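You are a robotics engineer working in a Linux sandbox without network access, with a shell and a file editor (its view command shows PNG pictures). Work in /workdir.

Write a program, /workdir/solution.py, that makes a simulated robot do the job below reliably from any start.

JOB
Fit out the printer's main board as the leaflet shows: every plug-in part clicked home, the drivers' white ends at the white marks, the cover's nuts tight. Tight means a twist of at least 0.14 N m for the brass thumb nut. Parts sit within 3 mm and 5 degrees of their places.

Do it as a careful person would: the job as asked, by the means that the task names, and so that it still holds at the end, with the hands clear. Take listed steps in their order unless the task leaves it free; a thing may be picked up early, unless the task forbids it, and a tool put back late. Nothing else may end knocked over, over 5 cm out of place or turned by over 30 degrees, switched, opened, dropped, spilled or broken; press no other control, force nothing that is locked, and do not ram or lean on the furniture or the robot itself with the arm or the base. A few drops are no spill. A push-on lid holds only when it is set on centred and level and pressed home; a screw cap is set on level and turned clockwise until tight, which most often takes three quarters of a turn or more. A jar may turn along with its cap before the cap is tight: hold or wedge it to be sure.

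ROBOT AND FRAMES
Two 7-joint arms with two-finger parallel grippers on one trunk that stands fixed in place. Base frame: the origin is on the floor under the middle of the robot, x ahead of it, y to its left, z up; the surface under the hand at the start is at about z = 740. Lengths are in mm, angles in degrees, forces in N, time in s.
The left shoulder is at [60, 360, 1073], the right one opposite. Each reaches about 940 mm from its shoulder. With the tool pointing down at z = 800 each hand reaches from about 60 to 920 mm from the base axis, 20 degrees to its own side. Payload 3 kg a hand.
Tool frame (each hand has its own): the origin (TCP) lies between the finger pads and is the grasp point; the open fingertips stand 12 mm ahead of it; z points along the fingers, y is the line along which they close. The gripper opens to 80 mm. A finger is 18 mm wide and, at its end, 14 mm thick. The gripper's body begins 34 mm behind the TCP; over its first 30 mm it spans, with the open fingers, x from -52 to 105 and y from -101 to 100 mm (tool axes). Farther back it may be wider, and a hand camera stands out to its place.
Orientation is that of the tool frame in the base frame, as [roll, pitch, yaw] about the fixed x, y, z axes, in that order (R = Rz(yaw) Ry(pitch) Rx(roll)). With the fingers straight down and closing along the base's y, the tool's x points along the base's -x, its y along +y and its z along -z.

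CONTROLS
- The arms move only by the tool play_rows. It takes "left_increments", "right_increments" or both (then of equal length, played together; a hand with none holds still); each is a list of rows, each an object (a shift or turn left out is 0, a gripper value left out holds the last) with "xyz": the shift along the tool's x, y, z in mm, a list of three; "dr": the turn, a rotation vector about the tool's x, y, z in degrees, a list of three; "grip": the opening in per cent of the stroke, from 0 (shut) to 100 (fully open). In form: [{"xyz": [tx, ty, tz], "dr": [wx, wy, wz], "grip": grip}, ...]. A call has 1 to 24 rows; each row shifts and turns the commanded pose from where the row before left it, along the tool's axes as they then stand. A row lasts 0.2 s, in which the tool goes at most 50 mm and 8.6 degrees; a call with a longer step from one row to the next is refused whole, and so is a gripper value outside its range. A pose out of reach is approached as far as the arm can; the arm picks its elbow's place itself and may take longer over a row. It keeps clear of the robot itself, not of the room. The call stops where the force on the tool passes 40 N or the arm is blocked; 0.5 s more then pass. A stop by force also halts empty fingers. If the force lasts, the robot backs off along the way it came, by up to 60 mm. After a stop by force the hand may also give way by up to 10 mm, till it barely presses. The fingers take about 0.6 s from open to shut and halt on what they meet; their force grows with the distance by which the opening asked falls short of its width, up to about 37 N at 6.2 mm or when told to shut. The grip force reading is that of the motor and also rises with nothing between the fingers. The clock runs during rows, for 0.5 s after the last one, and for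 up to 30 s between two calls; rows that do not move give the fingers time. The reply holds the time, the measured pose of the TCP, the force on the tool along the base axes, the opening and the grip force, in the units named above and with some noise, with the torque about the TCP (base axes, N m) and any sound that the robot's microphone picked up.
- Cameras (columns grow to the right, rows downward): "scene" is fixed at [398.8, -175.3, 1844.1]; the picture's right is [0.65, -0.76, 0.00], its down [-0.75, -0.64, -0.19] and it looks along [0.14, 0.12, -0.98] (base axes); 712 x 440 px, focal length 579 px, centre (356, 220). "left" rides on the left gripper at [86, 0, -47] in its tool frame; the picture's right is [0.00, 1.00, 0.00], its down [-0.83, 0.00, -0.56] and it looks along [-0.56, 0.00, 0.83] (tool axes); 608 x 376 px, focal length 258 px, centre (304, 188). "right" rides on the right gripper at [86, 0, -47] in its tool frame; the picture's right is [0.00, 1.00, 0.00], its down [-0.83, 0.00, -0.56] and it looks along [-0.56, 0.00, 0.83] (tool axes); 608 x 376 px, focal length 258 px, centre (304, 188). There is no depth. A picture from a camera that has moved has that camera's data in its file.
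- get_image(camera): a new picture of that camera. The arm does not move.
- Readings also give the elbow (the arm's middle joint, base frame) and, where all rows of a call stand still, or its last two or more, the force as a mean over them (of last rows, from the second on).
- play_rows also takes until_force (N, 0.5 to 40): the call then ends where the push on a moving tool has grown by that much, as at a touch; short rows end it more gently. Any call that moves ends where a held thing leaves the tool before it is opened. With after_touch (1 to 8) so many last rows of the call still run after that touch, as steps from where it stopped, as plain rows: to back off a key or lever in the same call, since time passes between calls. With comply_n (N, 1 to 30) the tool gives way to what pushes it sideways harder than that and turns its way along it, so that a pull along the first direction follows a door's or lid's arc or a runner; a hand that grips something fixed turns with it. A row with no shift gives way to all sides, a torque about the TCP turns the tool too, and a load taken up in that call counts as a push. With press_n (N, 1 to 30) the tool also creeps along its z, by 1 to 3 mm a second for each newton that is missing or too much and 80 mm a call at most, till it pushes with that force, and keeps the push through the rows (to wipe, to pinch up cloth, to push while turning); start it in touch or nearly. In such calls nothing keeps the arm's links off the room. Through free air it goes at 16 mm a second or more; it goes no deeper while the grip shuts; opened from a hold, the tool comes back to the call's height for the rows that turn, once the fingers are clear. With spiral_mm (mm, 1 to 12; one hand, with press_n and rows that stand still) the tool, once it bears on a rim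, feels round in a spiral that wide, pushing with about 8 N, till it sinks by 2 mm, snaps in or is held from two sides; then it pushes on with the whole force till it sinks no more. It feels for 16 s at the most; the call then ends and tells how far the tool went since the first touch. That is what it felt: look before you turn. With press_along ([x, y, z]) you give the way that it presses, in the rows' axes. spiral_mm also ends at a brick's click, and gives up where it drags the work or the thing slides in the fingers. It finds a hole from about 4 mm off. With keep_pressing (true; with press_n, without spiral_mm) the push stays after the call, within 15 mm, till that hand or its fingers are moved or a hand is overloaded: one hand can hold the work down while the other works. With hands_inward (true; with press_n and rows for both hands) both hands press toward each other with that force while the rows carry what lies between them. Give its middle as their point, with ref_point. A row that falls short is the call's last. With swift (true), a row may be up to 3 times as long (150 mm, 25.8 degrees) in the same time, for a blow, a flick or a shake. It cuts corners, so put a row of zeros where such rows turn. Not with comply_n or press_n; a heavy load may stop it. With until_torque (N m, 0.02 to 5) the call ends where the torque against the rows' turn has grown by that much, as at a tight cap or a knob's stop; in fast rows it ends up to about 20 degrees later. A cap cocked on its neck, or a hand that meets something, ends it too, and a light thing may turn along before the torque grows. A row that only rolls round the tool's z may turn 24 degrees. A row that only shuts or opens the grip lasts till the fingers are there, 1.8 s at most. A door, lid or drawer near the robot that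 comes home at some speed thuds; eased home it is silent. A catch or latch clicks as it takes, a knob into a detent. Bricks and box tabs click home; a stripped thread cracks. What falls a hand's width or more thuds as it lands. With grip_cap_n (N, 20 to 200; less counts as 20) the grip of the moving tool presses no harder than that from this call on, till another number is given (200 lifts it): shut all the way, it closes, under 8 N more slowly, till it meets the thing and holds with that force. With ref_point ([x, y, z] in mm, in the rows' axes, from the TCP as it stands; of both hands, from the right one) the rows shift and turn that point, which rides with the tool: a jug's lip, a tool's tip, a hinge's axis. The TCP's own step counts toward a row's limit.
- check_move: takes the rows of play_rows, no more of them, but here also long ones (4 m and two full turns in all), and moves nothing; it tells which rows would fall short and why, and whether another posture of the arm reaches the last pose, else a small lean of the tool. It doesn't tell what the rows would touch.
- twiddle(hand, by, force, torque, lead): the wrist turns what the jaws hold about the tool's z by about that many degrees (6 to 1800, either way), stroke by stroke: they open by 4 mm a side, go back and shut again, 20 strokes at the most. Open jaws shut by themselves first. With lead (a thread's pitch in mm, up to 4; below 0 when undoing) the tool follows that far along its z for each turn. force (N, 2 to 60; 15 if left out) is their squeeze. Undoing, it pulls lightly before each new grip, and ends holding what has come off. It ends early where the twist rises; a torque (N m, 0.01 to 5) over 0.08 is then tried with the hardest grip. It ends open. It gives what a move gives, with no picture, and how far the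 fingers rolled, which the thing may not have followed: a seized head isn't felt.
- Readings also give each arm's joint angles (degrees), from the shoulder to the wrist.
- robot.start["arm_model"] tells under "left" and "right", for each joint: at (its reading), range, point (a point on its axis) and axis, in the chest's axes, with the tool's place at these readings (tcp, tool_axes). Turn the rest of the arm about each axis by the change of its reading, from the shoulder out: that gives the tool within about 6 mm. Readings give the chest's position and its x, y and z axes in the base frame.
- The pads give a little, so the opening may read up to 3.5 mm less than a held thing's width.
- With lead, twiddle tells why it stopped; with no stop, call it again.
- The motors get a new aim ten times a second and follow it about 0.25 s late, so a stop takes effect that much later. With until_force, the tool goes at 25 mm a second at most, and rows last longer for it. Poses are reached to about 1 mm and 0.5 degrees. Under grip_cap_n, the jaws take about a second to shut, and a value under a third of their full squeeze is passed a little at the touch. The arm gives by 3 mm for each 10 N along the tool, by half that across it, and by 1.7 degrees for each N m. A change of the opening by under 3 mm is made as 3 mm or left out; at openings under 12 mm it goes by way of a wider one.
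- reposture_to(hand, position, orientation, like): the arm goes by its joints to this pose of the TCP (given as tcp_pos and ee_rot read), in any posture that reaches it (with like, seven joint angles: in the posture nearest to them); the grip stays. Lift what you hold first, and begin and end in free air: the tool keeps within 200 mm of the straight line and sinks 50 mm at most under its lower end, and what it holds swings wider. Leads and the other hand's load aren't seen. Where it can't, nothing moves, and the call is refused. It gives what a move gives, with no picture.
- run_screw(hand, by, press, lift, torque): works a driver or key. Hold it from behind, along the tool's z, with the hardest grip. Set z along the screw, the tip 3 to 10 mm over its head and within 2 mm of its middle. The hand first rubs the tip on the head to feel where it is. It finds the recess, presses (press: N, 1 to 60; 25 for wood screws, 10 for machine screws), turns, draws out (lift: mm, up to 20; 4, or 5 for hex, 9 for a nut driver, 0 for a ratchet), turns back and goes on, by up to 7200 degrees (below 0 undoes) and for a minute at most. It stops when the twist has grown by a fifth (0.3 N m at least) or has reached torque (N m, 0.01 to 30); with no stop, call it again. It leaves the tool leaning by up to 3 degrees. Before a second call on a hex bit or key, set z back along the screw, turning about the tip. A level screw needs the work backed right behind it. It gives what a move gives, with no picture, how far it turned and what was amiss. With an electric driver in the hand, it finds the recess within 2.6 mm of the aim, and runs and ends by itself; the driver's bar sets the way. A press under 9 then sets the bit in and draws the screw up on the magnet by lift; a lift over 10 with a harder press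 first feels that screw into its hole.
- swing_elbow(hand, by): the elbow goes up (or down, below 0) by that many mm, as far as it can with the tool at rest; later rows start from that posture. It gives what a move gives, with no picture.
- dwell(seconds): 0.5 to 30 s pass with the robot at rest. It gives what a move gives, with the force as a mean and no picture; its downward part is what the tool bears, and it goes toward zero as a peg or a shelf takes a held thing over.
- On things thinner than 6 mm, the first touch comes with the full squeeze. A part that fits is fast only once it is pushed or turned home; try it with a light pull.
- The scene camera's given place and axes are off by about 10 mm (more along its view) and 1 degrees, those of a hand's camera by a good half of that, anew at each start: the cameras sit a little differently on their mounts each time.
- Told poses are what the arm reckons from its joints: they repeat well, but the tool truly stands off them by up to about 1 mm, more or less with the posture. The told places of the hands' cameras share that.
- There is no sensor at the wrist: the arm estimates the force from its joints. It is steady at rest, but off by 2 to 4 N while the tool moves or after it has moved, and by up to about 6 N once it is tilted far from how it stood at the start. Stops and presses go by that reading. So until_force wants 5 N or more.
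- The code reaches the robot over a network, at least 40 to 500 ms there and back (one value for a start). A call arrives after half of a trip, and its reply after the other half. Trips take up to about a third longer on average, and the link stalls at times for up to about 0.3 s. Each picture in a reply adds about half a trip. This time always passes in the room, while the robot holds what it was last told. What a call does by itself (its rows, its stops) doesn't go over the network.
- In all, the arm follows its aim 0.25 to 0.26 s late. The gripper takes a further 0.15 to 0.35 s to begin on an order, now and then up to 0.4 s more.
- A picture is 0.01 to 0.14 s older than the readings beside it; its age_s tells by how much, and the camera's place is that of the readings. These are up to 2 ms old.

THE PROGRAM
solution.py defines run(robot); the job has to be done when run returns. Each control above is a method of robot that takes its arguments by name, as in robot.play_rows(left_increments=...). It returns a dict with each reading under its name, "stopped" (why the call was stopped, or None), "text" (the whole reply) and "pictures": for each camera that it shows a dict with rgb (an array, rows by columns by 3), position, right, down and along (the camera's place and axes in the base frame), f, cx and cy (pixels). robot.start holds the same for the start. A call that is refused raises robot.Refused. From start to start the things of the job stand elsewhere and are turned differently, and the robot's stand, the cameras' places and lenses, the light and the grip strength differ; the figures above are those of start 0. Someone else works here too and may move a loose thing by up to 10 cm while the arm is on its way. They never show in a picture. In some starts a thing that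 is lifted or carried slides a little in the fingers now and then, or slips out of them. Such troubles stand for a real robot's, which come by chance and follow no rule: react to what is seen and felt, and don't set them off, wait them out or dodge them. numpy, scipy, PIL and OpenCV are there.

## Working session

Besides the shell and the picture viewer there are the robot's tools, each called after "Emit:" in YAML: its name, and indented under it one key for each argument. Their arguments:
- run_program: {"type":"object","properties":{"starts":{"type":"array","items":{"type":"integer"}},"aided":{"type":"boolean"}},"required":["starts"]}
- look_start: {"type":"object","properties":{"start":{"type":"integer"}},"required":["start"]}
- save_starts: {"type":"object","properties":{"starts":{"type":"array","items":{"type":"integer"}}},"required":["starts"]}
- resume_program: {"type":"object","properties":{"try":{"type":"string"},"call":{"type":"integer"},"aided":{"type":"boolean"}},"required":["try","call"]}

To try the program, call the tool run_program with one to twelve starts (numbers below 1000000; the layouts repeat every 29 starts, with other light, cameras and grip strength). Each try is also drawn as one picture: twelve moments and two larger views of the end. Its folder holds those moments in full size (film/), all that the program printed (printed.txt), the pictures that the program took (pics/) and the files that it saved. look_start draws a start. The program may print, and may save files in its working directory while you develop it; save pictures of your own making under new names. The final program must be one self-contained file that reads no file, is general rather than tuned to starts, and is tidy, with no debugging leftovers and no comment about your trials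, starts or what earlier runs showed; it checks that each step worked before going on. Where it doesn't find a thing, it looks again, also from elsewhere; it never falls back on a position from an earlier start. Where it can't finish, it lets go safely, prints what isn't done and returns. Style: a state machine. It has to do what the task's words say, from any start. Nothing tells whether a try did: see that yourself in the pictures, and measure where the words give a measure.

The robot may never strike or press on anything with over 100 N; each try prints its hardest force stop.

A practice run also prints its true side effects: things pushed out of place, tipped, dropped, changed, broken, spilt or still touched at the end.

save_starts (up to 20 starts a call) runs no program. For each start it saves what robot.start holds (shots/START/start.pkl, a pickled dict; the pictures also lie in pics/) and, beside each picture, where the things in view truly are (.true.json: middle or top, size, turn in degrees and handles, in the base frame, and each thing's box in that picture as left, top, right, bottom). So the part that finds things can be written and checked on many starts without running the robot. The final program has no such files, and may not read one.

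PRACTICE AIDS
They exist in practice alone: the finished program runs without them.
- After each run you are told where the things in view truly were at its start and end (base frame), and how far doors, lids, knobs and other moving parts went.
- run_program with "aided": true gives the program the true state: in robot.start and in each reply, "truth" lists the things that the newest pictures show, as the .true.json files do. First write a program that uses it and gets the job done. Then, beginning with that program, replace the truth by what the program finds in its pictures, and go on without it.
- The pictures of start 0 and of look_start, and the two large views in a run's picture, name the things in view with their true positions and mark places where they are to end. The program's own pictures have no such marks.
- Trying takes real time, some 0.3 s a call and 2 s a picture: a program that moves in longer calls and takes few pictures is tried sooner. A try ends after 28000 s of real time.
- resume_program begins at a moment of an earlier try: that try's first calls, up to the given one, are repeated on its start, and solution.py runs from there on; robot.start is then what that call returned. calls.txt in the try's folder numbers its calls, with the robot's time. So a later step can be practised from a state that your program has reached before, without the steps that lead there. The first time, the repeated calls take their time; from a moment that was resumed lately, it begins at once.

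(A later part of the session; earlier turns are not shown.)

View /workdir/tmp/a.png

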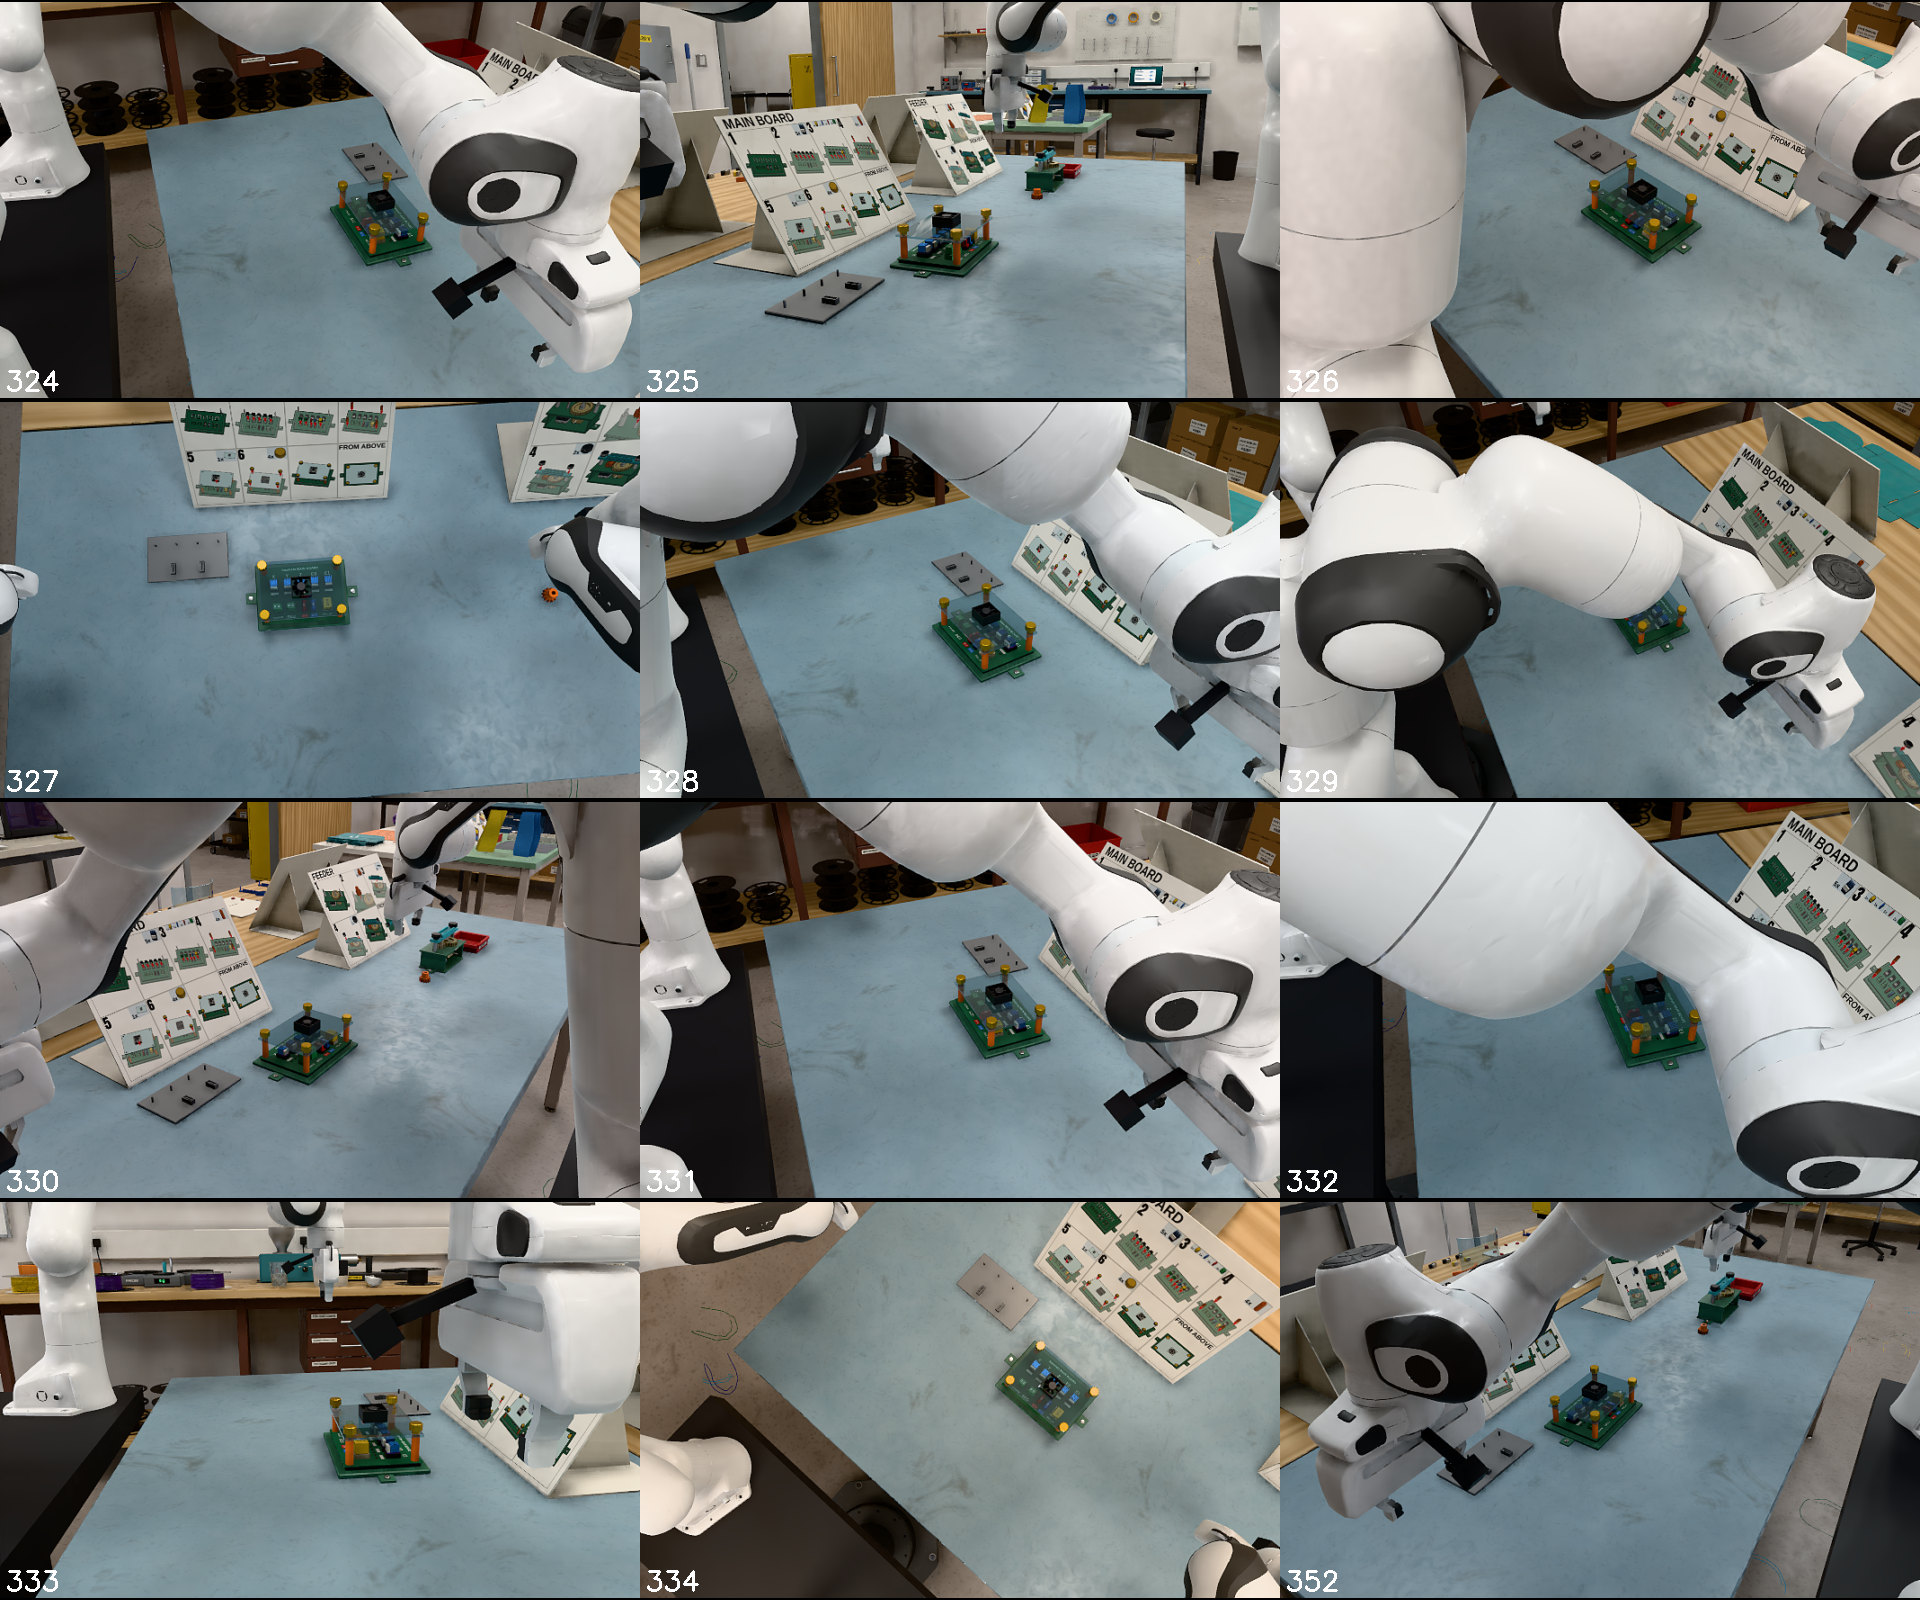

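```bash
cd /workdir; python - <<'E'
import glob,cv2,numpy as np,os
fs=sorted(glob.glob('runs/055_start329/pics/*_[lr]*.png'),key=lambda p:int(os.path.basename(p).split('_')[0]))
T=[]
for f in fs[-15:]:
    im=cv2.resize(cv2.imread(f),(405,250),interpolation=cv2.INTER_AREA); cv2.putText(im,os.path.basename(f)[:-4],(5,20),0,.6,(255,255,255),2); T.append(im)
cv2.imwrite('tmp/a.png',np.vstack([np.hstack(T[k:k+3]) for k in range(0,15,3)]))
E
```

```text
(no output)
```

View /workdir/tmp/a.png

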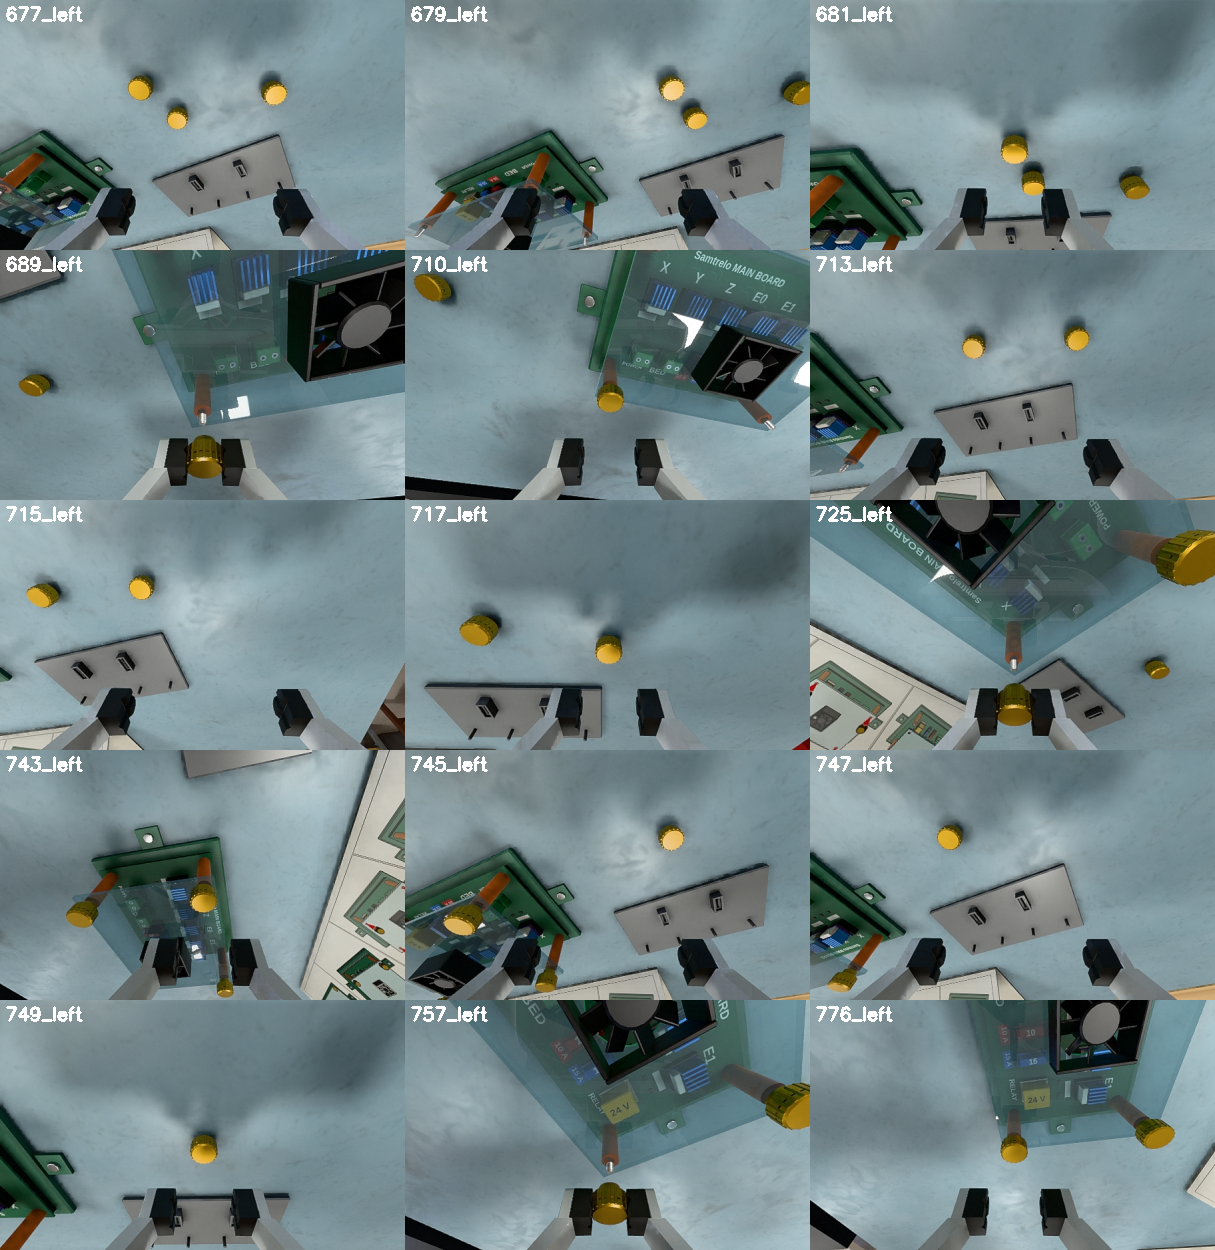

